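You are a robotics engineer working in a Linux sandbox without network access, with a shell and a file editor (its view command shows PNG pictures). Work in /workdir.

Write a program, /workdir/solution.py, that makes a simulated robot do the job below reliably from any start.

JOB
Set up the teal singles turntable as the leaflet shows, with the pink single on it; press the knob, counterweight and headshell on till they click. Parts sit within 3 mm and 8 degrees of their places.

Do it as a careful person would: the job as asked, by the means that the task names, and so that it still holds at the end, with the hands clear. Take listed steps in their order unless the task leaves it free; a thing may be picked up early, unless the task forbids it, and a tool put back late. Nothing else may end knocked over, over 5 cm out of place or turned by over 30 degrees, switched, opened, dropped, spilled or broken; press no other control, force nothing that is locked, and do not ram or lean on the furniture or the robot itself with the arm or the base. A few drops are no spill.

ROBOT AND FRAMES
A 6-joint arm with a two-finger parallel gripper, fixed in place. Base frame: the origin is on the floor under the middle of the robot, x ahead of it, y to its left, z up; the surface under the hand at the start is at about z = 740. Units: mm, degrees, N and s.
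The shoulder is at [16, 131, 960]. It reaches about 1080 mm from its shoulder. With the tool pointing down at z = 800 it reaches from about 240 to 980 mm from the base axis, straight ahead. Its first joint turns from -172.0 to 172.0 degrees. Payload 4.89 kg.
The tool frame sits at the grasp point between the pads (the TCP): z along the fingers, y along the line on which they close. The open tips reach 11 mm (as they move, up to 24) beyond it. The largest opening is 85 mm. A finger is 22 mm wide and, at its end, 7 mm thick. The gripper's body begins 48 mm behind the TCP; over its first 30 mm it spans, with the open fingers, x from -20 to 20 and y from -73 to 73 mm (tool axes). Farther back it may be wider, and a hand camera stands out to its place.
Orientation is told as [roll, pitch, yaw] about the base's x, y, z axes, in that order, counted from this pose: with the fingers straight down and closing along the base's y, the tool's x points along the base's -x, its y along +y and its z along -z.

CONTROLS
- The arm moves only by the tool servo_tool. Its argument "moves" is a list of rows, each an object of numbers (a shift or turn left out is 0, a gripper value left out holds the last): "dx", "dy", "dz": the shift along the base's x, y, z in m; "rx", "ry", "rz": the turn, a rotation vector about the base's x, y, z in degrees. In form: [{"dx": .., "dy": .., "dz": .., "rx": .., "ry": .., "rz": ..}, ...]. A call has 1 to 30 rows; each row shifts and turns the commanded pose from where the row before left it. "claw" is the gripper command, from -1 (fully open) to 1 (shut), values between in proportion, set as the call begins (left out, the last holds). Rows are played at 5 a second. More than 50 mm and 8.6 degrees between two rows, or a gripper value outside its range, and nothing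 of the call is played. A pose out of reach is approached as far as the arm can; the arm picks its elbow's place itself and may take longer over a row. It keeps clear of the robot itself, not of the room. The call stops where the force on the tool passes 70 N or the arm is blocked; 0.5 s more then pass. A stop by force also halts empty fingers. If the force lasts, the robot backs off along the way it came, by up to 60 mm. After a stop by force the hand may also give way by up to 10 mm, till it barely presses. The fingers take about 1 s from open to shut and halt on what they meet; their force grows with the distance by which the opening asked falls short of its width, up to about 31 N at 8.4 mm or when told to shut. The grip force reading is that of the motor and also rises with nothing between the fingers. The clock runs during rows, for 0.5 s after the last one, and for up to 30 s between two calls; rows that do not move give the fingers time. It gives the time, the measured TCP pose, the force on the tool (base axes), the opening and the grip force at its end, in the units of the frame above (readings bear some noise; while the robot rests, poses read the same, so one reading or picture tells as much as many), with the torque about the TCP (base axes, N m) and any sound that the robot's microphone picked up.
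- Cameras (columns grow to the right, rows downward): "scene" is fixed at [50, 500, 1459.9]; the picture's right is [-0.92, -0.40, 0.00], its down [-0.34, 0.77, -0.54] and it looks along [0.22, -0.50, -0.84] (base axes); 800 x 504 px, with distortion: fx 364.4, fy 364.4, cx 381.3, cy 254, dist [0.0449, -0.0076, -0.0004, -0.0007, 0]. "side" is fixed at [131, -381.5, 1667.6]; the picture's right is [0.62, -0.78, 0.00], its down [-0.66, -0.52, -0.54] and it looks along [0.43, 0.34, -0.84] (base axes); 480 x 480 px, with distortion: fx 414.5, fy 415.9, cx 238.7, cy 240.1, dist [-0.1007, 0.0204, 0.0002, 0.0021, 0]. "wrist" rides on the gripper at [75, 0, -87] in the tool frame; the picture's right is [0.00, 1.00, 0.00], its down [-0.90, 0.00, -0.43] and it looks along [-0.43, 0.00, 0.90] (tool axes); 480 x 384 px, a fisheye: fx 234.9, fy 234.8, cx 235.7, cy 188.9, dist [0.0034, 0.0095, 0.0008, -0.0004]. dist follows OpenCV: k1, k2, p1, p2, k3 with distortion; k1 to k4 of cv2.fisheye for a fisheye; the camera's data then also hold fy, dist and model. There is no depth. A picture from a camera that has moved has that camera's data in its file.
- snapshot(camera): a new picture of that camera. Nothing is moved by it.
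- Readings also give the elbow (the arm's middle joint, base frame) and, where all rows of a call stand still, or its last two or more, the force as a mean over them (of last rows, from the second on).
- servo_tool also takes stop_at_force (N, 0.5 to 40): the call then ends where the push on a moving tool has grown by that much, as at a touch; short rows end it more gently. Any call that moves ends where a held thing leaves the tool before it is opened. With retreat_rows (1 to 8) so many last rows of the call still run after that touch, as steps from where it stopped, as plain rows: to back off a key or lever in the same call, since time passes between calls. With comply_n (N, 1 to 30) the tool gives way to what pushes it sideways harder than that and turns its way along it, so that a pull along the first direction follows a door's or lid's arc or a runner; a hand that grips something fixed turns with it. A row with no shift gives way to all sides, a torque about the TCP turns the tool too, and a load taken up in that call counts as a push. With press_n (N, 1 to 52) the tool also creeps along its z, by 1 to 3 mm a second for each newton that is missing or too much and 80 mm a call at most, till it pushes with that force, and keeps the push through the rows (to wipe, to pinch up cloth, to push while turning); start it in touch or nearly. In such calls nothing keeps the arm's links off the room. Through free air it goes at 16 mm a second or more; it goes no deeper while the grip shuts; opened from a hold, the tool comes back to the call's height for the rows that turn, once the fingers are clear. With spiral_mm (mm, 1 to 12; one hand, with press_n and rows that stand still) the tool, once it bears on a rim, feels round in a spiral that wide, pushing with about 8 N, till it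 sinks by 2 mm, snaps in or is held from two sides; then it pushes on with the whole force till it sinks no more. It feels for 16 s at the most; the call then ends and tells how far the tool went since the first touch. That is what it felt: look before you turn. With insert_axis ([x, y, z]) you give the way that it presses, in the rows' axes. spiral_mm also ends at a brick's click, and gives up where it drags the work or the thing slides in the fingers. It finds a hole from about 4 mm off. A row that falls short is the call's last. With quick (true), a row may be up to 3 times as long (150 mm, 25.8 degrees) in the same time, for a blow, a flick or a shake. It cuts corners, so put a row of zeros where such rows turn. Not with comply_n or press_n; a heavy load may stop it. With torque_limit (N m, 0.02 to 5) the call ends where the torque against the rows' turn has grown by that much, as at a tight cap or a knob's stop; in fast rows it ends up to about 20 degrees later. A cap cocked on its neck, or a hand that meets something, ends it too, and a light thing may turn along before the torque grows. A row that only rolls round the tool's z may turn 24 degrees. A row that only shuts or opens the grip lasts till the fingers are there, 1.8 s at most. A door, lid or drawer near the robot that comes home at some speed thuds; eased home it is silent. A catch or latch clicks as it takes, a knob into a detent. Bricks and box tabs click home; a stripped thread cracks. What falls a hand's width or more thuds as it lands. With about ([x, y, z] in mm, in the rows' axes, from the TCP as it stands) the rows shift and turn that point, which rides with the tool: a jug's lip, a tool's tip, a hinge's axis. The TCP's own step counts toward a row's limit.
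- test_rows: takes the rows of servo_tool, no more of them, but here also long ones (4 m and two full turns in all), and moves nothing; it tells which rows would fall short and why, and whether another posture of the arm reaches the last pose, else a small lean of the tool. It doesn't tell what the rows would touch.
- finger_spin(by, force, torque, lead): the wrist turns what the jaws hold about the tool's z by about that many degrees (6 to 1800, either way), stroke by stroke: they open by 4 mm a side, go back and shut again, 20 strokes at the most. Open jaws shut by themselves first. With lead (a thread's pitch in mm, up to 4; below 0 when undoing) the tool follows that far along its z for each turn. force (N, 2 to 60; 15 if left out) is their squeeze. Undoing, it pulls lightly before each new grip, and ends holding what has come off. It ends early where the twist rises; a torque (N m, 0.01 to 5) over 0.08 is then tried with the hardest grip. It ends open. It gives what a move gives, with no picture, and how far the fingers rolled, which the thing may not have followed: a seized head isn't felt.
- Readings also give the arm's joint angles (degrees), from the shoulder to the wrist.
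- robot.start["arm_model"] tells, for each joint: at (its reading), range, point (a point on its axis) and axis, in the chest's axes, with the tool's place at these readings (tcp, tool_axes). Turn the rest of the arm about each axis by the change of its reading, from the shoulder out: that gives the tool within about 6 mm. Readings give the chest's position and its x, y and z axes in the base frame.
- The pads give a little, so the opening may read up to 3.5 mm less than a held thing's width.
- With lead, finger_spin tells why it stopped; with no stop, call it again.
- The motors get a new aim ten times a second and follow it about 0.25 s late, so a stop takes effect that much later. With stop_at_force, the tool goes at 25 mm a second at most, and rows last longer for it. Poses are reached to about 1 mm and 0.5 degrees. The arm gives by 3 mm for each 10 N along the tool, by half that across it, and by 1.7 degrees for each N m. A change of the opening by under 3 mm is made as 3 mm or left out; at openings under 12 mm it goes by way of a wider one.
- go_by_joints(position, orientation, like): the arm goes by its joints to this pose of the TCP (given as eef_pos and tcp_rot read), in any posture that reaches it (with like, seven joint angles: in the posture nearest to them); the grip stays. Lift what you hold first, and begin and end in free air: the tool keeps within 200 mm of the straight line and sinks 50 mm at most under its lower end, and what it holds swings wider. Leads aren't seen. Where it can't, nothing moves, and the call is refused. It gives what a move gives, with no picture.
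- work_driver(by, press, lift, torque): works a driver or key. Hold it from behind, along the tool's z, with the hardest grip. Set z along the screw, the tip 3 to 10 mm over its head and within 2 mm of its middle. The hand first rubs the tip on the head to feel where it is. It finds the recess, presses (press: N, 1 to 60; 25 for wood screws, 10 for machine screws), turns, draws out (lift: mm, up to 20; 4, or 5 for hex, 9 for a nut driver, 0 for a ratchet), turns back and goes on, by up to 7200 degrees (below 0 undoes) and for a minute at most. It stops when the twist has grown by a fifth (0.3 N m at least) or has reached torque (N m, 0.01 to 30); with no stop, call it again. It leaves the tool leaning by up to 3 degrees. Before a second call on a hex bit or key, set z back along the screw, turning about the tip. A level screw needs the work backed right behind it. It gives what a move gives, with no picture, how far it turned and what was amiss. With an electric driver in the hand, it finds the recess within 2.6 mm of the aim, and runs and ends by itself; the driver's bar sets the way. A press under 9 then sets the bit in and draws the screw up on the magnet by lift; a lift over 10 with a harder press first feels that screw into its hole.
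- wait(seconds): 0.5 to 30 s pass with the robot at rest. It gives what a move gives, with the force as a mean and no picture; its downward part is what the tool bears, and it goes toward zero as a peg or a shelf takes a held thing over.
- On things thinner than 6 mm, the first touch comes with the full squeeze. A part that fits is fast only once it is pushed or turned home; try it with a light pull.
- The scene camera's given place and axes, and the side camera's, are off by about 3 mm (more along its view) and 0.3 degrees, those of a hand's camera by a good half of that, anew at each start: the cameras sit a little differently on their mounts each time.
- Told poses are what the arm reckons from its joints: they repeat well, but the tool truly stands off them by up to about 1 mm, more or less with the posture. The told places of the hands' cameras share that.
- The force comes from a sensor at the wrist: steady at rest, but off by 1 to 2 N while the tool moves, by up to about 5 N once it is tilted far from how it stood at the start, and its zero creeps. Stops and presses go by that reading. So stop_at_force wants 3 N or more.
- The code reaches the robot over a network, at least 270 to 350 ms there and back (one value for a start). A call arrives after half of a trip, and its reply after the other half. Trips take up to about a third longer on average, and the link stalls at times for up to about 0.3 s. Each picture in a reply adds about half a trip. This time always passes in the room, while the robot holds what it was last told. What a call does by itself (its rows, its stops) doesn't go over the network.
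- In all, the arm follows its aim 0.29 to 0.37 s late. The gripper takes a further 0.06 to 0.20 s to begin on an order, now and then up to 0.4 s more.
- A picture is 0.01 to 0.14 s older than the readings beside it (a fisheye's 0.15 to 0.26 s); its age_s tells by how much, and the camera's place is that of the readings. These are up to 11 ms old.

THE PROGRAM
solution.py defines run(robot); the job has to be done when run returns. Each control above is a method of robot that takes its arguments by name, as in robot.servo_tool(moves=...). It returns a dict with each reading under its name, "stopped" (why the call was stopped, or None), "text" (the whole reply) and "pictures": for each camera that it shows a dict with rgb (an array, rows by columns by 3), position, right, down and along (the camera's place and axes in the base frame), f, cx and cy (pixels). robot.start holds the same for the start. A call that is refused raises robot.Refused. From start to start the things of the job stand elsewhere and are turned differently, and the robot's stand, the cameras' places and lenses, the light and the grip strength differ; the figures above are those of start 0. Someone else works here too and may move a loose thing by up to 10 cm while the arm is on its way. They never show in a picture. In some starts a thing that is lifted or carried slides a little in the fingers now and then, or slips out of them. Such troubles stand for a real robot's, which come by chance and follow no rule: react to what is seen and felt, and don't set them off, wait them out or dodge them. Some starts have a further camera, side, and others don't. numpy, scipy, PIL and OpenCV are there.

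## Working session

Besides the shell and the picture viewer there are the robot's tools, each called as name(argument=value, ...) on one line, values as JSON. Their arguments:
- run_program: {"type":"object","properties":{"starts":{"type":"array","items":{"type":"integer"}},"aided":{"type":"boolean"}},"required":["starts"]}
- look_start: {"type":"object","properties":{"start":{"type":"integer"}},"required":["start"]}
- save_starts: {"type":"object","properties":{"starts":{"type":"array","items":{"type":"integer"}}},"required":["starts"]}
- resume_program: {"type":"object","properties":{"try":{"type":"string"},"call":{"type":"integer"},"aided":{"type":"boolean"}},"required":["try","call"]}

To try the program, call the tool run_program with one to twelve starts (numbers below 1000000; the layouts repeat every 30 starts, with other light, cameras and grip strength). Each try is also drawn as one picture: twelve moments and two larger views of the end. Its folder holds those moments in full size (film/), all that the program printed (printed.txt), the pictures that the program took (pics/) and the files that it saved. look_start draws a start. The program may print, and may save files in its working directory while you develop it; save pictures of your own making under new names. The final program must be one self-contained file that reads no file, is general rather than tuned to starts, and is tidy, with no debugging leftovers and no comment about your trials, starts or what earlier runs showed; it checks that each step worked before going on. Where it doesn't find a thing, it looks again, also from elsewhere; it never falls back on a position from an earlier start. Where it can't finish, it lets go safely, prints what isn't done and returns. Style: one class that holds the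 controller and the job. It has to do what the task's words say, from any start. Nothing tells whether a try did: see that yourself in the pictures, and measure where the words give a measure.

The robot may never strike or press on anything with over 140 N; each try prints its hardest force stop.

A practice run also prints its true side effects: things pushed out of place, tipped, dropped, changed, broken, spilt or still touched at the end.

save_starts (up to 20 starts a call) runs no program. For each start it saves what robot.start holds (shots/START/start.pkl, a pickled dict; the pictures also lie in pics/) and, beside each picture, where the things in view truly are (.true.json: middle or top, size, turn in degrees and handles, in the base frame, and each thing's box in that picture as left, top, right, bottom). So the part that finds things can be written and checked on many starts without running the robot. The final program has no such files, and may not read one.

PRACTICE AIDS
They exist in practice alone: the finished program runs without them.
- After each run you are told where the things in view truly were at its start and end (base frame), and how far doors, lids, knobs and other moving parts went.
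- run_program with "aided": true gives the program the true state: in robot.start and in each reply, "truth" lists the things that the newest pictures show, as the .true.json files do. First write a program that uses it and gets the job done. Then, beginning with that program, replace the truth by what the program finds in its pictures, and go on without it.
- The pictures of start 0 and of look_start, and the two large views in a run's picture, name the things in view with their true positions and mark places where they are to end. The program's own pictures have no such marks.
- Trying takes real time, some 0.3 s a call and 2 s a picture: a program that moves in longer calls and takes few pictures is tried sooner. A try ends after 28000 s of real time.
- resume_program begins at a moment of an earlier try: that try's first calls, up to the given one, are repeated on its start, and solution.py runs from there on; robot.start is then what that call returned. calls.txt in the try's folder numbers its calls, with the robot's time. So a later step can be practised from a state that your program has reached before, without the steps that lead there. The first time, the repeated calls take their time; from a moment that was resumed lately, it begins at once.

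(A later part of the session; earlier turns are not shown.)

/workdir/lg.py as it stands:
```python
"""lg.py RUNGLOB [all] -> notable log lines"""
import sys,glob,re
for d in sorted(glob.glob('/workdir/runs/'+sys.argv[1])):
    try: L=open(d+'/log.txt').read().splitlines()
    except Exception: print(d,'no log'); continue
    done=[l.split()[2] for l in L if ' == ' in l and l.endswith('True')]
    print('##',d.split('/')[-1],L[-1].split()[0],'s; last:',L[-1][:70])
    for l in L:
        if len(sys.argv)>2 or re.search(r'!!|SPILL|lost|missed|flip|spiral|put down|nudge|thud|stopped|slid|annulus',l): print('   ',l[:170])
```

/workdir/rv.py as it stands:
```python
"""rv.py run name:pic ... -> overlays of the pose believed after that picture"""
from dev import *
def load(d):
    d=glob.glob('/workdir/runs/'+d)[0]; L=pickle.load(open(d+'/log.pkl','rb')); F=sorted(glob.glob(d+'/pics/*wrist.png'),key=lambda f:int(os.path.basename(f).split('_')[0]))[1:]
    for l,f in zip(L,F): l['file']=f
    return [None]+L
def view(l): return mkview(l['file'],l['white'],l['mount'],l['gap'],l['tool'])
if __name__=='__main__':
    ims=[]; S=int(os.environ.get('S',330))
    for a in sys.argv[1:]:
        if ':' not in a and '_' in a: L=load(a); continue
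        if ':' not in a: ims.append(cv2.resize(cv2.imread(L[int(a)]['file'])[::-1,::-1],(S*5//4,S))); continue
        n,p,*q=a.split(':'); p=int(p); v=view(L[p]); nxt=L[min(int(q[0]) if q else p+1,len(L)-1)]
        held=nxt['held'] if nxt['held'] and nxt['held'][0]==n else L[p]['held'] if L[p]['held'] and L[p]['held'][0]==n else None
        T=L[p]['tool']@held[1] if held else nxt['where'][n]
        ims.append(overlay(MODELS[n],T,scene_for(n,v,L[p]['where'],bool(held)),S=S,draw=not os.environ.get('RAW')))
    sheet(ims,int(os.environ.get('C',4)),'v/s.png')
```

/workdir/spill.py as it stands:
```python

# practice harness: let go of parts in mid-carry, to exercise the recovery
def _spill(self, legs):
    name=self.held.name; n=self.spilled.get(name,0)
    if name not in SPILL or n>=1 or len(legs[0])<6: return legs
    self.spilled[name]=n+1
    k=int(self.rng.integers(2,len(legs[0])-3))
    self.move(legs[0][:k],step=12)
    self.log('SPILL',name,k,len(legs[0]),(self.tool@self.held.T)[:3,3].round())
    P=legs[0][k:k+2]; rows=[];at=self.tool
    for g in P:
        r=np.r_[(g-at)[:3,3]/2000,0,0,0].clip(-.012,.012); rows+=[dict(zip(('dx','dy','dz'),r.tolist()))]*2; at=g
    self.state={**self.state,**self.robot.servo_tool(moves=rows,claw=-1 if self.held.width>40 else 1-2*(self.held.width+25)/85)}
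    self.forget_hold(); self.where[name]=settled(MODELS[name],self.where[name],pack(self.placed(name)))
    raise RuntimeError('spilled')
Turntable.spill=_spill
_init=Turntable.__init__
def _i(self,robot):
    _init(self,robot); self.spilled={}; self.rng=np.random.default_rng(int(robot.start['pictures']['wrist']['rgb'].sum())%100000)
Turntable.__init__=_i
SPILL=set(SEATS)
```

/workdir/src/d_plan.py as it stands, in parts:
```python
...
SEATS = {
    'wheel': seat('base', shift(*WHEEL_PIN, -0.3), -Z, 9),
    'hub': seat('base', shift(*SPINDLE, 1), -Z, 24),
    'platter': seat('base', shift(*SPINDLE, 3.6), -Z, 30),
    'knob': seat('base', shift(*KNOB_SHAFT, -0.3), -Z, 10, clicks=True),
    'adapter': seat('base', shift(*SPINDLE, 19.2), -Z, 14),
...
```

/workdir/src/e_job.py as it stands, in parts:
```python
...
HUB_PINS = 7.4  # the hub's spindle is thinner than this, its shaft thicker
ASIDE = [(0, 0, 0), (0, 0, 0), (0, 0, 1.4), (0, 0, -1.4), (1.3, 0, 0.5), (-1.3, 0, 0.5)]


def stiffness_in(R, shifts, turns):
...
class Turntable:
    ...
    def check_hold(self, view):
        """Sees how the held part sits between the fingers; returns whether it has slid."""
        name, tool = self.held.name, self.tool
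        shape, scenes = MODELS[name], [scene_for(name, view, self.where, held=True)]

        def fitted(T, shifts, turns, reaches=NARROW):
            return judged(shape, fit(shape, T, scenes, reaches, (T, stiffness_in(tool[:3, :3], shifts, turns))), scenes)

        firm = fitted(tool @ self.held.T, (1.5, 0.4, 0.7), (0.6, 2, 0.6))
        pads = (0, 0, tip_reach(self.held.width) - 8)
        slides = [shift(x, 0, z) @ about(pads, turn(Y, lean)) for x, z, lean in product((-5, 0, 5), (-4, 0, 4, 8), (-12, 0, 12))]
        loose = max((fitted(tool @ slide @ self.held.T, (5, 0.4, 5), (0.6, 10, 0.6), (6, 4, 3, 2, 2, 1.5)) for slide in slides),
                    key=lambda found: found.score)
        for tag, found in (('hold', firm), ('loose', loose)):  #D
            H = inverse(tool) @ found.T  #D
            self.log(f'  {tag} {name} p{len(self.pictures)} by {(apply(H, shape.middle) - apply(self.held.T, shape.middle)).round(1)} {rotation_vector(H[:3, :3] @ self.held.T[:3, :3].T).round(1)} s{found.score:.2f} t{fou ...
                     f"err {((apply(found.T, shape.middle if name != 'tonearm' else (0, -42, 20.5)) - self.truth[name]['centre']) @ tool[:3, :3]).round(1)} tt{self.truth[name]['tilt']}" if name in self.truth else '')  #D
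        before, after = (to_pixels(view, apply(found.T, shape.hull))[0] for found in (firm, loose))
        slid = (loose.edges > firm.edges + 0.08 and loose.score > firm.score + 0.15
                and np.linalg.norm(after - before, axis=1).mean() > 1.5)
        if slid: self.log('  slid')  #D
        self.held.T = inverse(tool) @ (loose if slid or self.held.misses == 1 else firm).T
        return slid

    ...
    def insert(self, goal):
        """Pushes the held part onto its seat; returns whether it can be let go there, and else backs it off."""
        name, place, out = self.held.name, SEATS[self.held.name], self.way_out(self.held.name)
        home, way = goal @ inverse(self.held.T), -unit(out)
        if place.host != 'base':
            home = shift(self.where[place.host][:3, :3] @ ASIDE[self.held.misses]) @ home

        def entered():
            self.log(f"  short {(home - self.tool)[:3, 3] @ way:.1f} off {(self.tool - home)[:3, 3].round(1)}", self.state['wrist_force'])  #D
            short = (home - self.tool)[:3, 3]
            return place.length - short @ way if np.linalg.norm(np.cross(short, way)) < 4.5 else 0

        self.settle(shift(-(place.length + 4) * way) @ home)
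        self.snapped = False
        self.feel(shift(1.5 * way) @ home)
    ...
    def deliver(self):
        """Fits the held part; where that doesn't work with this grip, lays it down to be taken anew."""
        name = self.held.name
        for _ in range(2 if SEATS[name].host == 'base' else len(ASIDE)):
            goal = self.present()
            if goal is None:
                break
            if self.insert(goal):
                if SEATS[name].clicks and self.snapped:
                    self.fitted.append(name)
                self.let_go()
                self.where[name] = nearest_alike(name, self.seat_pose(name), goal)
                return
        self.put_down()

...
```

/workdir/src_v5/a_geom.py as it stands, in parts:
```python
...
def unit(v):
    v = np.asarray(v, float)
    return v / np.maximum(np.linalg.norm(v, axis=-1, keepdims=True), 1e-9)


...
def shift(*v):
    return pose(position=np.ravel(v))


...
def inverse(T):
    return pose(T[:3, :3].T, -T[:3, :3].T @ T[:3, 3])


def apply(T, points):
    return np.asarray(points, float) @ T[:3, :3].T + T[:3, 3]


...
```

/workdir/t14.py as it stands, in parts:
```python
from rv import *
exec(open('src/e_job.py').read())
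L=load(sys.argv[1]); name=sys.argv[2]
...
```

```bash
cd /workdir && python build.py >/dev/null; cat > t30.py <<'E'
import sys
from rv import *
for d in sys.argv[1:]:
    L=load(d); print(d)
    for i in range(1,len(L)-1):
        l=L[i]
        if l['held'] and l['held'][0]=='headshell':
            n=L[i+1]
            H=l['held'][1]
            H2=n['held'][1] if n['held'] and n['held'][0]=='headshell' else None
            tip=lambda H: apply(H,(0,7,0.2)).round(1)
            seatT=n['where']['tonearm']@SEATS['headshell'].T
            print(i,'misses',l['hold'].get('misses'),'tip before',tip(H),'after',None if H2 is None else tip(H2),'seat',seatT[:3,3].round(1),'tool z',l['tool'][:3,2].round(3),l['tool'][:3,3].round(1))
E
python t30.py 021_start200 030_start224 033_start236 033_start237 033_start238; grep -A12 "== headshell" runs/021_start200/log.txt | cut -c1-150 | head -30;  grep -A16 "== headshell" runs/030_start224/log.txt | cut -c1-150| head -30
```

```text
021_start200
63 misses 0 tip before [-28.    0.   18.3] after [-27.6  -0.2  18.5] seat [ 724.9 -195.7  832.7] tool z [-0. -0. -1.] [ 677.6 -196.1  851.3]
64 misses 1 tip before [-27.6  -0.2  18.5] after None seat [ 725.  -195.4  832.7] tool z [ 0.01 -0.01 -1.  ] [ 678.2 -195.7  850.6]
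030_start224
63 misses 0 tip before [-28.    0.   18.3] after [-27.9  -0.2  18.4] seat [775.1 -95.5 832.3] tool z [ 0.01  0.   -1.  ] [727.5 -95.3 849.9]
64 misses 1 tip before [-27.9  -0.2  18.4] after None seat [775.1 -95.8 832.3] tool z [ 0.01  0.   -1.  ] [728.2 -95.1 850.4]
033_start236
67 misses 0 tip before [28.   0.  18.3] after [28.3  0.2 18.2] seat [670.2  40.7 832.6] tool z [-0.01 -0.01 -1.  ] [669.5  88.  851.7]
68 misses 1 tip before [28.3  0.2 18.2] after [27.1  0.2 22.7] seat [670.2  40.3 832.6] tool z [-0.01 -0.   -1.  ] [670.2  88.2 850.7]
69 misses 2 tip before [27.1  0.2 22.7] after [27.3  0.3 22.7] seat [670.   39.9 832.5] tool z [-0.01 -0.09 -1.  ] [669.4  87.6 852.8]
70 misses 3 tip before [27.3  0.3 22.7] after [27.6  0.3 22.7] seat [670.1  39.6 832.5] tool z [-0.01 -0.09 -1.  ] [670.5  88.6 852.8]
71 misses 4 tip before [27.6  0.3 22.7] after [27.3  0.1 22.7] seat [670.3  40.1 832.5] tool z [-0.01 -0.09 -1.  ] [669.7  87.7 852.8]
72 misses 5 tip before [27.3  0.1 22.7] after None seat [670.5  39.7 832.5] tool z [-0.01 -0.09 -1.  ] [669.7  88.3 853.2]
77 misses 0 tip before [28.   0.  18.3] after [28.1  0.3 18.3] seat [670.5  39.9 832.4] tool z [-0.01 -0.01 -1.  ] [670.   86.1 850.9]
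78 misses 1 tip before [28.1  0.3 18.3] after [27.1  0.4 22.6] seat [670.   39.9 832.4] tool z [-0.02 -0.   -1.  ] [669.5  87.  850.9]
79 misses 2 tip before [27.1  0.4 22.6] after [27.1  0.3 22.4] seat [670.1  39.8 832.4] tool z [-0.01 -0.1  -0.99] [669.8  88.6 852.8]
80 misses 3 tip before [27.1  0.3 22.4] after [26.9  0.3 22.4] seat [670.4  39.9 832.4] tool z [-0.02 -0.09 -1.  ] [669.7  87.3 852.5]
81 misses 4 tip before [26.9  0.3 22.4] after [26.8  0.3 22.2] seat [670.7  39.7 832.4] tool z [-0.01 -0.09 -1.  ] [669.6  87.2 852.1]
82 misses 5 tip before [26.8  0.3 22.2] after None seat [670.6  39.8 832.4] tool z [-0.02 -0.07 -1.  ] [670.9  87.  853.1]
87 misses 0 tip before [28.   0.  17.3] after None seat [670.4  39.8 832.4] tool z [-0.02 -0.   -1.  ] [669.9  87.2 849.7]
033_start237
63 misses 0 tip before [28.   0.  18.3] after None seat [652.2 148.4 832.6] tool z [-0.01  0.   -1.  ] [675.9 189.  851.4]
033_start238
63 misses 0 tip before [27.2  0.  14.4] after None seat [960.5 131.4 832.2] tool z [ 0.17 -0.02 -0.98] [1003.9  127.   851.1]
557 == headshell [193.8 -43.9 -71.6] False
557 plan headshell 0.5 w15.8 tilt 0
566   refit headshell p62 by [-0.1 -0.6  0. ] [ 0. -0.  0.] t0.72 e0.40 sh1.00
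578   gap 15.9 for 15.8 force [-0.3, -0.3, -0.4]
585   hold headshell p63 by [ 0.5 -0.2  0.1] [-0.   0.5 -0. ] s0.10 t0.14 e0.23 sh1.00 
585   loose headshell p63 by [-1.1 -0.3  3.6] [-0. -2.  0.] s0.25 t0.18 e0.32 sh1.00 
585   confirm base p63 by [0.1 0.1 0. ] [-0.   0.  -0.1] e0.53 n220
585   refit tonearm p63 by [0.1 0.  0. ] [ 0.  0. -0.] t-0.07 e0.19 sh0.18
591   short 9.4 off [-9.4  0.1  0.1] [-0.9, -0.3, 0.0]
591   missed
596   hold headshell p64 by [ 0.1 -0.   0.1] [-0.   0.6 -0. ] s0.22 t0.18 e0.30 sh1.00 
596   loose headshell p64 by [-0.1 -0.1  0.9] [-0.   2.7 -0. ] s0.33 t0.21 e0.36 sh1.00 
596   confirm base p64 by [0.1 0.2 0. ] [ 0.  0. -0.] e0.57 n230
530 == headshell [195.  -43.4 -70.2] False
530 plan headshell 0.5 w15.8 tilt 1
540   refit headshell p62 by [ 0.2 -0.8 -0. ] [ 0.  -0.   0.1] t0.69 e0.42 sh1.00
550   gap 16.0 for 15.8 force [0.7, 0.5, 0.4]
558   hold headshell p63 by [ 0.1 -0.2  0. ] [0.  0.3 0. ] s0.39 t0.40 e0.32 sh1.00 
558   loose headshell p63 by [-0.9 -0.2  1.9] [-0.  -4.1  0. ] s0.41 t0.41 e0.32 sh1.00 
558   confirm base p63 by [-0.2  0.   0. ] [-0. -0. -0.] e0.58 n200
558   refit tonearm p63 by [0.2 0.  0. ] [-0.  0. -0.] t-0.11 e0.20 sh0.15
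566   short 8.5 off [-8.5  0.1  0. ] [0.8, 0.9, -0.7]
566   missed
570   hold headshell p64 by [-0.1 -0.2  0. ] [-0.   0.2  0. ] s0.35 t0.36 e0.34 sh1.00 
570   loose headshell p64 by [-1.1 -0.1  1.8] [-0.  -4.3  0. ] s0.37 t0.36 e0.34 sh1.00 
570   confirm base p64 by [-0.1 -0.1  0. ] [ 0.  0. -0.] e0.58 n200
570   refit tonearm p64 by [ 0.2 -0.1  0. ] [0.  0.  0.1] t-0.10 e0.20 sh0.15
580     heard: snap 16.0
580   short 0.9 off [-0.9  0.2  0.3] [-0.4, 0.2, 0.3]
596   confirm base p67 by [ 0.2 -0.1 -0. ] [-0.  0. -0.] e0.53 n2206
```

```bash
cd /workdir && cp -r src src_v6 && python - <<'E'
p='src/e_job.py'; s=open(p).read()
s=s.replace("""ASIDE = [(0, 0, 0), (0, 0, 0), (0, 0, 1.4), (0, 0, -1.4), (1.3, 0, 0.5), (-1.3, 0, 0.5)]

""","""# The offsets with which a part is tried on its host, one after the other.
ASIDE = {'base': [(0, 0, 0)] * 2,
         'tonearm': [(0, 0, 0), (0, 0, 1.2), (0, 0, -1.2), (1.2, 0, 0.4), (-1.2, 0, 0.4), (0, 0, 2.4), (0, 0, -2.4), (0, 0, 0)]}

""")
s=s.replace("""        self.held.T = inverse(tool) @ (loose if slid or self.held.misses == 1 else firm).T
""","""        last_try = self.held.misses == len(ASIDE[SEATS[name].host]) - 1
        self.held.T = inverse(tool) @ (loose if slid or last_try else firm).T
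""")
s=s.replace("""        home, way = goal @ inverse(self.held.T), -unit(out)
        if place.host != 'base':
            home = shift(self.where[place.host][:3, :3] @ ASIDE[self.held.misses]) @ home
""","""        aside = self.where[place.host][:3, :3] @ ASIDE[place.host][self.held.misses]
        home, way = shift(aside) @ goal @ inverse(self.held.T), -unit(out)
""")
s=s.replace("""        for _ in range(2 if SEATS[name].host == 'base' else len(ASIDE)):
""","""        for _ in ASIDE[SEATS[name].host]:
""")
open(p,'w').write(s)
E
sed -n 1,30p src/d_plan.py; python build.py; diff <(cat src_v6/e_job.py) src/e_job.py
```

```text
# ---------------------------------------------------------------- where the parts go

def seat(host, place, way, length, clicks=False):
    """A part's place on its host, the way it goes on there and over what length."""
    return SimpleNamespace(host=host, T=place, way=way, length=length, clicks=clicks)


SEATS = {
    'wheel': seat('base', shift(*WHEEL_PIN, -0.3), -Z, 9),
    'hub': seat('base', shift(*SPINDLE, 1), -Z, 24),
    'platter': seat('base', shift(*SPINDLE, 3.6), -Z, 30),
    'knob': seat('base', shift(*KNOB_SHAFT, -0.3), -Z, 10, clicks=True),
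    'adapter': seat('base', shift(*SPINDLE, 19.2), -Z, 14),
    'tonearm': seat('base', shift(*POST, 11), -Z, 24),
    'headshell': seat('tonearm', shift(0, -115.6, TUBE_Z), Y, 8, clicks=True),
    'weight': seat('tonearm', shift(0, 29, TUBE_Z) @ ALONG_Y, -Y, 21, clicks=True),
    'single': seat('base', shift(*SPINDLE, 19.6), -Z, 14),
}
# The attitudes in which a part may be laid down, the most useful first.
RESTS = {'hub': [turn(X, 48)], 'wheel': [np.eye(4)], 'platter': [np.eye(4)], 'single': [np.eye(4)], 'weight': [ALONG_Y],
         'knob': [np.eye(4), ALONG_Y], 'adapter': [np.eye(4), ALONG_Y],
         'tonearm': [turn(X, 13), turn(Y, 90), turn(Y, -90)], 'headshell': [np.eye(4), turn(Y, 90), turn(Y, -90)]}
# A headshell on its back is stood on end, from where it tips upright or onto its side.
ON_END = [turn(X, -40), shift(0, 0, 12) @ turn(X, -62)]


def alike(name):
    """The turns of a part, in its own frame, that make no difference."""
2015 lines
9c9,11
< ASIDE = [(0, 0, 0), (0, 0, 0), (0, 0, 1.4), (0, 0, -1.4), (1.3, 0, 0.5), (-1.3, 0, 0.5)]
---
> # The offsets with which a part is tried on its host, one after the other.
> ASIDE = {'base': [(0, 0, 0)] * 2,
>          'tonearm': [(0, 0, 0), (0, 0, 1.2), (0, 0, -1.2), (1.2, 0, 0.4), (-1.2, 0, 0.4), (0, 0, 2.4), (0, 0, -2.4), (0, 0, 0)]}
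381c383,384
<         self.held.T = inverse(tool) @ (loose if slid or self.held.misses == 1 else firm).T
---
>         last_try = self.held.misses == len(ASIDE[SEATS[name].host]) - 1
>         self.held.T = inverse(tool) @ (loose if slid or last_try else firm).T
526,528c529,530
<         home, way = goal @ inverse(self.held.T), -unit(out)
<         if place.host != 'base':
<             home = shift(self.where[place.host][:3, :3] @ ASIDE[self.held.misses]) @ home
---
>         aside = self.where[place.host][:3, :3] @ ASIDE[place.host][self.held.misses]
>         home, way = shift(aside) @ goal @ inverse(self.held.T), -unit(out)
561c563
<         for _ in range(2 if SEATS[name].host == 'base' else len(ASIDE)):
---
>         for _ in ASIDE[SEATS[name].host]:
```

run_program(starts=[236,248,249,250,251,252,253,254,255,256,257,266])

```text
start 236: the program ran to its end; ended at 802 s after 340 calls; force stops 0; side effects: none; picture: runs/034_start236/film.png
truly, at the start (base frame, mm): singles turntable middle [767.0, -23.0, 794.0], turned -179.0 degrees; spindle hub middle [682.0, 354.0, 771.0], turned 20.0 degrees; drive wheel middle [611.0, 293.0, 755.0], turned 75.0 degrees; small platter middle [820.0, 235.0, 758.0], turned -82.0 degrees; centre adapter middle [611.0, 143.0, 756.0], turned 87.0 degrees; pink vinyl single middle [822.0, -350.0, 796.0], turned -90.0 degrees; short tonearm middle [710.0, -335.0, 762.0], turned -177.0 degrees; red headshell middle [630.0, -354.0, 758.0], turned -10.0 degrees; tonearm counterweight middle [632.0, -255.0, 763.0], turned 0.0 degrees; cream speed knob middle [578.0, -399.0, 753.0], turned -44.0 degrees
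truly, at the end (base frame, mm): singles turntable middle [767.0, -23.0, 794.0], turned -179.0 degrees; spindle hub middle [807.0, -22.0, 796.0], turned -46.0 degrees; drive wheel middle [809.0, -77.0, 795.0], turned -9.0 degrees; small platter middle [808.0, -22.0, 802.0], turned -178.0 degrees; centre adapter middle [807.0, -23.0, 816.0], turned 75.0 degrees; pink vinyl single middle [807.0, -23.0, 811.0], turned -60.0 degrees; short tonearm middle [672.0, -33.0, 822.0], turned -179.0 degrees; red headshell middle [670.0, 55.0, 829.0], turned -179.0 degrees; tonearm counterweight middle [674.0, -104.0, 833.0], turned 1.0 degrees; cream speed knob middle [707.0, 62.0, 798.0], turned -28.0 degrees; beige felt board middle [760.0, -50.0, 770.0], turned -90.0 degrees; turntable leaflet middle [1062.0, -89.0, 873.0], turned -89.0 degrees

start 248: the program ran to its end; ended at 752 s after 324 calls; force stops 0; side effects: none; picture: runs/034_start248/film.png
truly, at the start (base frame, mm): singles turntable middle [713.0, 132.0, 794.0], turned 89.0 degrees; spindle hub middle [624.0, 524.0, 768.0], turned -133.0 degrees; drive wheel middle [572.0, 422.0, 755.0], turned 48.0 degrees; small platter middle [770.0, 382.0, 758.0], turned -82.0 degrees; centre adapter middle [550.0, 160.0, 756.0], turned -171.0 degrees; pink vinyl single middle [769.0, -203.0, 796.0], turned -90.0 degrees; short tonearm middle [644.0, -352.0, 749.0], turned 0.0 degrees; red headshell middle [577.0, -206.0, 758.0], turned -10.0 degrees; tonearm counterweight middle [580.0, -107.0, 763.0], turned 0.0 degrees; cream speed knob middle [624.0, -142.0, 758.0], turned -48.0 degrees; beige felt board middle [709.0, 97.0, 770.0], turned -90.0 degrees
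truly, at the end (base frame, mm): singles turntable middle [713.0, 132.0, 794.0], turned 89.0 degrees; spindle hub middle [713.0, 92.0, 796.0], turned -164.0 degrees; drive wheel middle [658.0, 93.0, 795.0], turned 32.0 degrees; small platter middle [713.0, 92.0, 802.0], turned -91.0 degrees; centre adapter middle [713.0, 92.0, 816.0], turned 174.0 degrees; pink vinyl single middle [713.0, 91.0, 811.0], turned -80.0 degrees; short tonearm middle [707.0, 227.0, 822.0], turned 89.0 degrees; red headshell middle [795.0, 225.0, 829.0], turned 89.0 degrees; tonearm counterweight middle [635.0, 229.0, 833.0], turned -91.0 degrees; cream speed knob middle [800.0, 189.0, 798.0], turned -16.0 degrees; beige felt board middle [709.0, 97.0, 770.0], turned -90.0 degrees; turntable leaflet middle [999.0, 34.0, 873.0], turned -89.0 degrees

start 249: the program ran to its end; ended at 875 s after 402 calls; force stops 0; side effects: none; picture: runs/034_start249/film.png
truly, at the start (base frame, mm): singles turntable middle [740.0, -50.0, 794.0], turned -90.0 degrees; spindle hub middle [675.0, 305.0, 782.0], turned -90.0 degrees; drive wheel middle [641.0, 358.0, 755.0], turned -179.0 degrees; small platter middle [820.0, 235.0, 758.0], turned -82.0 degrees; centre adapter middle [583.0, 160.0, 754.0], turned 126.0 degrees; pink vinyl single middle [822.0, -350.0, 796.0], turned -90.0 degrees; short tonearm middle [692.0, -337.0, 770.0], turned 0.0 degrees; red headshell middle [630.0, -354.0, 758.0], turned -10.0 degrees; tonearm counterweight middle [632.0, -255.0, 763.0], turned 0.0 degrees; cream speed knob middle [709.0, -493.0, 748.0], turned 43.0 degrees; beige felt board middle [760.0, -50.0, 770.0], turned -90.0 degrees
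truly, at the end (base frame, mm): singles turntable middle [740.0, -50.0, 794.0], turned -90.0 degrees; spindle hub middle [740.0, -10.0, 796.0], turned -110.0 degrees; drive wheel middle [795.0, -10.0, 795.0], turned -164.0 degrees; small platter middle [740.0, -9.0, 802.0], turned -90.0 degrees; centre adapter middle [740.0, -10.0, 816.0], turned 123.0 degrees; pink vinyl single middle [740.0, -10.0, 811.0], turned -70.0 degrees; short tonearm middle [748.0, -145.0, 822.0], turned -90.0 degrees; red headshell middle [659.0, -146.0, 829.0], turned -90.0 degrees; tonearm counterweight middle [819.0, -145.0, 833.0], turned 90.0 degrees; cream speed knob middle [654.0, -108.0, 798.0], turned 62.0 degrees; beige felt board middle [760.0, -50.0, 770.0], turned -90.0 degrees; turntable leaflet middle [1045.0, -73.0, 873.0], turned -89.0 degrees

start 250: the program ran to its end; ended at 746 s after 318 calls; force stops 0; side effects: none; picture: runs/034_start250/film.png
truly, at the start (base frame, mm): singles turntable middle [770.0, -13.0, 794.0], turned 102.0 degrees; spindle hub middle [675.0, 355.0, 782.0], turned -90.0 degrees; drive wheel middle [643.0, 419.0, 755.0], turned -46.0 degrees; small platter middle [820.0, 285.0, 758.0], turned -82.0 degrees; centre adapter middle [601.0, 182.0, 756.0], turned -169.0 degrees; pink vinyl single middle [822.0, -300.0, 796.0], turned -90.0 degrees; short tonearm middle [683.0, -455.0, 749.0], turned -17.0 degrees; red headshell middle [630.0, -304.0, 758.0], turned -10.0 degrees; tonearm counterweight middle [632.0, -205.0, 763.0], turned 0.0 degrees; cream speed knob middle [581.0, -378.0, 753.0], turned 52.0 degrees
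truly, at the end (base frame, mm): singles turntable middle [770.0, -13.0, 794.0], turned 102.0 degrees; spindle hub middle [778.0, -52.0, 796.0], turned -115.0 degrees; drive wheel middle [724.0, -63.0, 795.0], turned -72.0 degrees; small platter middle [779.0, -52.0, 802.0], turned -78.0 degrees; centre adapter middle [778.0, -52.0, 816.0], turned 173.0 degrees; pink vinyl single middle [778.0, -52.0, 811.0], turned -70.0 degrees; short tonearm middle [743.0, 78.0, 822.0], turned 101.0 degrees; red headshell middle [830.0, 96.0, 829.0], turned 101.0 degrees; tonearm counterweight middle [673.0, 65.0, 833.0], turned -79.0 degrees; cream speed knob middle [842.0, 62.0, 798.0], turned 49.0 degrees; beige felt board middle [760.0, 0.0, 770.0], turned -90.0 degrees; turntable leaflet middle [1066.0, -46.0, 873.0], turned -90.0 degrees

start 251: the program ran to its end; ended at 741 s after 328 calls; force stops 0; side effects: none; picture: runs/034_start251/film.png
truly, at the start (base frame, mm): singles turntable middle [640.0, -50.0, 794.0], turned -90.0 degrees; spindle hub middle [586.0, 354.0, 771.0], turned -16.0 degrees; drive wheel middle [513.0, 305.0, 755.0], turned 26.0 degrees; small platter middle [720.0, 235.0, 758.0], turned -82.0 degrees; centre adapter middle [535.0, 150.0, 756.0], turned -16.0 degrees; pink vinyl single middle [722.0, -350.0, 796.0], turned -90.0 degrees; short tonearm middle [580.0, -341.0, 764.0], turned 171.0 degrees; red headshell middle [530.0, -354.0, 758.0], turned -10.0 degrees; tonearm counterweight middle [532.0, -255.0, 763.0], turned 0.0 degrees; cream speed knob middle [465.0, -282.0, 748.0], turned -93.0 degrees; beige felt board middle [660.0, -50.0, 770.0], turned -90.0 degrees
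truly, at the end (base frame, mm): singles turntable middle [640.0, -50.0, 794.0], turned -90.0 degrees; spindle hub middle [640.0, -10.0, 796.0], turned -94.0 degrees; drive wheel middle [695.0, -10.0, 795.0], turned -23.0 degrees; small platter middle [640.0, -9.0, 802.0], turned -91.0 degrees; centre adapter middle [640.0, -10.0, 816.0], turned -2.0 degrees; pink vinyl single middle [639.0, -9.0, 811.0], turned -100.0 degrees; short tonearm middle [648.0, -145.0, 822.0], turned -90.0 degrees; red headshell middle [559.0, -145.0, 829.0], turned -90.0 degrees; tonearm counterweight middle [719.0, -145.0, 833.0], turned 90.0 degrees; cream speed knob middle [554.0, -108.0, 798.0], turned -92.0 degrees; beige felt board middle [660.0, -50.0, 770.0], turned -90.0 degrees; turntable leaflet middle [958.0, -37.0, 873.0], turned -92.0 degrees

start 252: the program ran to its end; ended at 727 s after 332 calls; force stops 0; side effects: none; picture: runs/034_start252/film.png
truly, at the start (base frame, mm): singles turntable middle [640.0, 50.0, 794.0], turned -90.0 degrees; spindle hub middle [589.0, 457.0, 778.0], turned -5.0 degrees; drive wheel middle [486.0, 364.0, 753.0], turned 67.0 degrees; small platter middle [720.0, 335.0, 758.0], turned -82.0 degrees; centre adapter middle [586.0, 341.0, 756.0], turned 126.0 degrees; pink vinyl single middle [722.0, -250.0, 796.0], turned -90.0 degrees; short tonearm middle [594.0, -167.0, 762.0], turned -177.0 degrees; red headshell middle [530.0, -254.0, 758.0], turned -10.0 degrees; tonearm counterweight middle [532.0, -155.0, 763.0], turned 0.0 degrees; cream speed knob middle [565.0, -333.0, 758.0], turned 59.0 degrees
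truly, at the end (base frame, mm): singles turntable middle [640.0, 50.0, 794.0], turned -90.0 degrees; spindle hub middle [640.0, 90.0, 796.0], turned -36.0 degrees; drive wheel middle [695.0, 90.0, 795.0], turned 59.0 degrees; small platter middle [640.0, 90.0, 802.0], turned -90.0 degrees; centre adapter middle [640.0, 91.0, 816.0], turned 98.0 degrees; pink vinyl single middle [639.0, 91.0, 811.0], turned -100.0 degrees; short tonearm middle [648.0, -45.0, 822.0], turned -90.0 degrees; red headshell middle [559.0, -45.0, 829.0], turned -90.0 degrees; tonearm counterweight middle [719.0, -45.0, 833.0], turned 91.0 degrees; cream speed knob middle [554.0, -8.0, 798.0], turned 86.0 degrees; beige felt board middle [660.0, 50.0, 770.0], turned -90.0 degrees; turntable leaflet middle [966.0, 40.0, 873.0], turned -90.0 degrees

start 253: the program ran to its end; ended at 911 s after 408 calls; force stops 0; side effects: none; picture: runs/034_start253/film.png
truly, at the start (base frame, mm): singles turntable middle [769.0, -90.0, 794.0], turned 107.0 degrees; spindle hub middle [675.0, 255.0, 782.0], turned -90.0 degrees; drive wheel middle [606.0, 239.0, 755.0], turned 125.0 degrees; small platter middle [820.0, 185.0, 758.0], turned -82.0 degrees; centre adapter middle [671.0, 142.0, 756.0], turned -103.0 degrees; pink vinyl single middle [822.0, -400.0, 796.0], turned -90.0 degrees; short tonearm middle [676.0, -344.0, 762.0], turned -93.0 degrees; red headshell middle [630.0, -404.0, 758.0], turned -10.0 degrees; tonearm counterweight middle [632.0, -305.0, 763.0], turned 0.0 degrees; cream speed knob middle [577.0, -449.0, 748.0], turned -45.0 degrees
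truly, at the end (base frame, mm): singles turntable middle [769.0, -90.0, 794.0], turned 107.0 degrees; spindle hub middle [780.0, -128.0, 796.0], turned -124.0 degrees; drive wheel middle [728.0, -144.0, 795.0], turned 78.0 degrees; small platter middle [781.0, -128.0, 802.0], turned -73.0 degrees; centre adapter middle [780.0, -128.0, 816.0], turned -116.0 degrees; pink vinyl single middle [780.0, -128.0, 811.0], turned -81.0 degrees; short tonearm middle [734.0, -1.0, 822.0], turned 107.0 degrees; red headshell middle [818.0, 26.0, 829.0], turned 107.0 degrees; tonearm counterweight middle [666.0, -22.0, 833.0], turned 65.0 degrees; cream speed knob middle [834.0, -9.0, 798.0], turned -50.0 degrees; beige felt board middle [760.0, -100.0, 770.0], turned -90.0 degrees; turntable leaflet middle [1055.0, -119.0, 873.0], turned -90.0 degrees

start 254: the program ran to its end; ended at 865 s after 382 calls; force stops 0; side effects: none; picture: runs/034_start254/film.png
truly, at the start (base frame, mm): singles turntable middle [840.0, 0.0, 794.0], turned -90.0 degrees; spindle hub middle [788.0, 403.0, 778.0], turned 135.0 degrees; drive wheel middle [681.0, 278.0, 751.0], turned -120.0 degrees; small platter middle [920.0, 285.0, 758.0], turned -82.0 degrees; centre adapter middle [691.0, 123.0, 756.0], turned -24.0 degrees; pink vinyl single middle [922.0, -300.0, 796.0], turned -90.0 degrees; short tonearm middle [796.0, -465.0, 757.0], turned 0.0 degrees; red headshell middle [730.0, -304.0, 758.0], turned -10.0 degrees; tonearm counterweight middle [732.0, -205.0, 763.0], turned 0.0 degrees; cream speed knob middle [675.0, -242.0, 748.0], turned -127.0 degrees
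truly, at the end (base frame, mm): singles turntable middle [840.0, 0.0, 794.0], turned -90.0 degrees; spindle hub middle [840.0, 40.0, 796.0], turned 105.0 degrees; drive wheel middle [895.0, 40.0, 795.0], turned -125.0 degrees; small platter middle [841.0, 40.0, 802.0], turned -90.0 degrees; centre adapter middle [840.0, 40.0, 816.0], turned -38.0 degrees; pink vinyl single middle [840.0, 40.0, 811.0], turned -70.0 degrees; short tonearm middle [848.0, -95.0, 822.0], turned -90.0 degrees; red headshell middle [759.0, -95.0, 829.0], turned -90.0 degrees; tonearm counterweight middle [919.0, -95.0, 833.0], turned -90.0 degrees; cream speed knob middle [754.0, -58.0, 798.0], turned -126.0 degrees; beige felt board middle [860.0, 0.0, 770.0], turned -90.0 degrees; turntable leaflet middle [1149.0, -15.0, 873.0], turned -89.0 degrees

start 255: the program ran to its end; ended at 971 s after 406 calls; force stops 0; side effects: none; picture: runs/034_start255/film.png
truly, at the start (base frame, mm): singles turntable middle [840.0, 50.0, 794.0], turned -90.0 degrees; spindle hub middle [777.0, 505.0, 761.0], turned -102.0 degrees; drive wheel middle [630.0, 355.0, 745.0], turned -92.0 degrees; small platter middle [920.0, 335.0, 758.0], turned -82.0 degrees; centre adapter middle [733.0, 238.0, 756.0], turned -107.0 degrees; pink vinyl single middle [922.0, -250.0, 796.0], turned -90.0 degrees; short tonearm middle [772.0, -386.0, 749.0], turned -7.0 degrees; red headshell middle [730.0, -254.0, 758.0], turned -10.0 degrees; tonearm counterweight middle [732.0, -155.0, 763.0], turned 0.0 degrees; cream speed knob middle [674.0, -363.0, 748.0], turned 116.0 degrees; beige felt board middle [860.0, 50.0, 770.0], turned -90.0 degrees
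truly, at the end (base frame, mm): singles turntable middle [840.0, 50.0, 794.0], turned -90.0 degrees; spindle hub middle [840.0, 91.0, 796.0], turned 28.0 degrees; drive wheel middle [895.0, 90.0, 795.0], turned -117.0 degrees; small platter middle [839.0, 90.0, 802.0], turned -90.0 degrees; centre adapter middle [840.0, 90.0, 816.0], turned -136.0 degrees; pink vinyl single middle [840.0, 90.0, 811.0], turned -90.0 degrees; short tonearm middle [848.0, -45.0, 822.0], turned -90.0 degrees; red headshell middle [759.0, -46.0, 829.0], turned -90.0 degrees; tonearm counterweight middle [919.0, -45.0, 833.0], turned 91.0 degrees; cream speed knob middle [754.0, -8.0, 798.0], turned 118.0 degrees; beige felt board middle [860.0, 50.0, 770.0], turned -90.0 degrees; turntable leaflet middle [1147.0, 69.0, 873.0], turned -90.0 degrees; brown felt board middle [920.0, -120.0, 504.0], turned -90.0 degrees

start 256: the program ran to its end; ended at 851 s after 363 calls; force stops 0; side effects: none; picture: runs/034_start256/film.png
truly, at the start (base frame, mm): singles turntable middle [698.0, -79.0, 794.0], turned 90.0 degrees; spindle hub middle [625.0, 305.0, 782.0], turned -90.0 degrees; drive wheel middle [543.0, 340.0, 755.0], turned -64.0 degrees; small platter middle [770.0, 235.0, 758.0], turned -82.0 degrees; centre adapter middle [543.0, -45.0, 756.0], turned 65.0 degrees; pink vinyl single middle [772.0, -350.0, 796.0], turned -90.0 degrees; short tonearm middle [513.0, -332.0, 749.0], turned -85.0 degrees; red headshell middle [580.0, -354.0, 758.0], turned -10.0 degrees; tonearm counterweight middle [582.0, -255.0, 763.0], turned 0.0 degrees; cream speed knob middle [552.0, -484.0, 748.0], turned -83.0 degrees
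truly, at the end (base frame, mm): singles turntable middle [698.0, -79.0, 794.0], turned 90.0 degrees; spindle hub middle [697.0, -119.0, 796.0], turned -135.0 degrees; drive wheel middle [643.0, -118.0, 795.0], turned -106.0 degrees; small platter middle [697.0, -119.0, 802.0], turned -90.0 degrees; centre adapter middle [697.0, -119.0, 816.0], turned 96.0 degrees; pink vinyl single middle [696.0, -119.0, 811.0], turned -80.0 degrees; short tonearm middle [691.0, 16.0, 822.0], turned 89.0 degrees; red headshell middle [779.0, 15.0, 829.0], turned 89.0 degrees; tonearm counterweight middle [620.0, 17.0, 833.0], turned -91.0 degrees; cream speed knob middle [784.0, -22.0, 798.0], turned 11.0 degrees; beige felt board middle [710.0, -50.0, 770.0], turned -90.0 degrees; turntable leaflet middle [1010.0, 11.0, 873.0], turned -90.0 degrees

start 257: the program ran to its end; ended at 756 s after 330 calls; force stops 0; side effects: none; picture: runs/034_start257/film.png
truly, at the start (base frame, mm): singles turntable middle [640.0, 50.0, 794.0], turned -90.0 degrees; spindle hub middle [586.0, 452.0, 771.0], turned 128.0 degrees; drive wheel middle [532.0, 346.0, 755.0], turned -13.0 degrees; small platter middle [720.0, 335.0, 758.0], turned -82.0 degrees; centre adapter middle [523.0, 249.0, 756.0], turned -11.0 degrees; pink vinyl single middle [722.0, -250.0, 796.0], turned -90.0 degrees; short tonearm middle [619.0, -372.0, 755.0], turned 165.0 degrees; red headshell middle [530.0, -254.0, 758.0], turned -10.0 degrees; tonearm counterweight middle [532.0, -155.0, 763.0], turned 0.0 degrees; cream speed knob middle [535.0, -380.0, 753.0], turned -72.0 degrees; beige felt board middle [660.0, 50.0, 770.0], turned -90.0 degrees; turntable leaflet middle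 [954.0, -35.0, 873.0], turned -93.0 degrees
truly, at the end (base frame, mm): singles turntable middle [640.0, 50.0, 794.0], turned -90.0 degrees; spindle hub middle [640.0, 90.0, 796.0], turned 59.0 degrees; drive wheel middle [695.0, 90.0, 795.0], turned -54.0 degrees; small platter middle [640.0, 90.0, 802.0], turned -90.0 degrees; centre adapter middle [640.0, 90.0, 816.0], turned -10.0 degrees; pink vinyl single middle [640.0, 90.0, 811.0], turned -100.0 degrees; short tonearm middle [648.0, -45.0, 822.0], turned -90.0 degrees; red headshell middle [559.0, -44.0, 829.0], turned -90.0 degrees; tonearm counterweight middle [719.0, -45.0, 833.0], turned 90.0 degrees; cream speed knob middle [554.0, -8.0, 798.0], turned 19.0 degrees; beige felt board middle [660.0, 50.0, 770.0], turned -90.0 degrees; turntable leaflet middle [954.0, -35.0, 873.0], turned -93.0 degrees

start 266: the program ran to its end; ended at 817 s after 342 calls; force stops 0; side effects: none; picture: runs/034_start266/film.png
truly, at the start (base frame, mm): singles turntable middle [767.0, -23.0, 794.0], turned -179.0 degrees; spindle hub middle [681.0, 354.0, 771.0], turned 20.0 degrees; drive wheel middle [611.0, 293.0, 755.0], turned 75.0 degrees; small platter middle [820.0, 235.0, 758.0], turned -82.0 degrees; centre adapter middle [611.0, 143.0, 756.0], turned 87.0 degrees; pink vinyl single middle [822.0, -350.0, 796.0], turned -90.0 degrees; short tonearm middle [710.0, -335.0, 762.0], turned -177.0 degrees; red headshell middle [630.0, -354.0, 758.0], turned -10.0 degrees; tonearm counterweight middle [632.0, -255.0, 763.0], turned 0.0 degrees; cream speed knob middle [579.0, -399.0, 753.0], turned -44.0 degrees; beige felt board middle [760.0, -50.0, 770.0], turned -90.0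 degrees
truly, at the end (base frame, mm): singles turntable middle [767.0, -23.0, 794.0], turned -179.0 degrees; spindle hub middle [807.0, -22.0, 796.0], turned -39.0 degrees; drive wheel middle [808.0, -77.0, 795.0], turned -5.0 degrees; small platter middle [807.0, -22.0, 802.0], turned -179.0 degrees; centre adapter middle [807.0, -23.0, 816.0], turned 88.0 degrees; pink vinyl single middle [807.0, -23.0, 811.0], turned -60.0 degrees; short tonearm middle [673.0, -33.0, 822.0], turned -179.0 degrees; red headshell middle [671.0, 56.0, 829.0], turned -179.0 degrees; tonearm counterweight middle [674.0, -104.0, 833.0], turned -180.0 degrees; cream speed knob middle [707.0, 62.0, 798.0], turned -26.0 degrees; beige felt board middle [760.0, -50.0, 770.0], turned -90.0 degrees; turntable leaflet middle [1062.0, -89.0, 873.0], turned -89.0 degrees
```

```bash
cd /workdir && python lg.py '034_*' | grep -v "it sank\|spiral\|nudge" | cut -c1-200 | head -100; cat runs/034_*/printed.txt | sort | uniq -c | head; for d in runs/034_*; do echo -n "$d $(grep -c 'heard: snap' $d/log.txt); "; done
```

```text
## 034_start236 795 s; last: 795   refit weight p91 by [-0.2 -0.2  0. ] [-0.  -0.  -0.1] t-0.06 e0.
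    329   slid
    606   missed
## 034_start248 745 s; last: 745   refit weight p86 by [-0.3 -0.   0.1] [-0. -0. -0.] t-0.03 e0.43 
## 034_start249 868 s; last: 868   refit weight p112 by [0.3 0.1 0. ] [ 0.  -0.1 -0.1] t-0.46 e0.53
    320 !! the knob is not between the fingers
    534     stopped in row 4: the held thing left the tool; the commanded pose is now the measured one 0.0
    534 lost at [ 692. -295.  781.]
    534 !! the tonearm slipped out of the fingers
## 034_start250 738 s; last: 738   refit weight p86 by [-0.1  0.  -0. ] [-0.   0.  -0.1] t0.01 e0.4
## 034_start251 734 s; last: 734   refit weight p89 by [ 0.5  0.  -0.2] [ 0.  -0.1 -0.1] t-0.33 e0.
## 034_start252 720 s; last: 720   refit weight p86 by [ 0.4 -0.1 -0. ] [ 0.  -0.1  0. ] t-0.48 e0.
## 034_start253 904 s; last: 904   refit weight p115 by [-0.4  0.1  0.1] [ 0. -0.  0.] t-0.02 e0.40
    119     stopped in row 16: the held thing left the tool; the commanded pose is now the measured one 0.0
    119 lost at [ 729. -143.  827.]
    119 !! the wheel slipped out of the fingers
    323     stopped in row 5: the held thing left the tool; the commanded pose is now the measured one 9.2
    323 lost at [820. 177. 808.]
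    323 !! the platter slipped out of the fingers
## 034_start254 858 s; last: 858   refit weight p106 by [ 0.4 -0.  -0.1] [-0.  -0.1 -0. ] t-0.45 e0
    577   missed
    643     stopped in row 14: the held thing left the tool; the commanded pose is now the measured one 0.0
    643 lost at [ 814. -194.  788.]
    643 !! the weight slipped out of the fingers
## 034_start255 964 s; last: 964   refit weight p107 by [ 0.5 -0.  -0.1] [ 0.  -0.1 -0. ] t-0.49 e0
    180 put down hub [618. 348. 758.] [0.64 0.37 0.67]
    563   slid
    640 !! the headshell is not between the fingers
## 034_start256 844 s; last: 844   refit weight p99 by [-0.3  0.   0. ] [-0.  -0.1 -0.2] t-0.04 e0.
    121     stopped in row 23: the held thing left the tool; the commanded pose is now the measured one 0.0
    121 lost at [651. -59. 821.]
    121 !! the wheel slipped out of the fingers
## 034_start257 749 s; last: 749   refit weight p86 by [0.3 0.  0. ] [-0.  -0.1  0. ] t-0.47 e0.54 
## 034_start266 809 s; last: 809   refit weight p90 by [-0.3 -0.3  0.2] [ 0.1  0.  -0.1] t-0.07 e0.
    333   slid
runs/034_start236 3; runs/034_start248 3; runs/034_start249 3; runs/034_start250 3; runs/034_start251 3; runs/034_start252 3; runs/034_start253 3; runs/034_start254 3; runs/034_start255 3; runs/034_start256 3; runs/034_start257 3; runs/034_start266 3; 
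```

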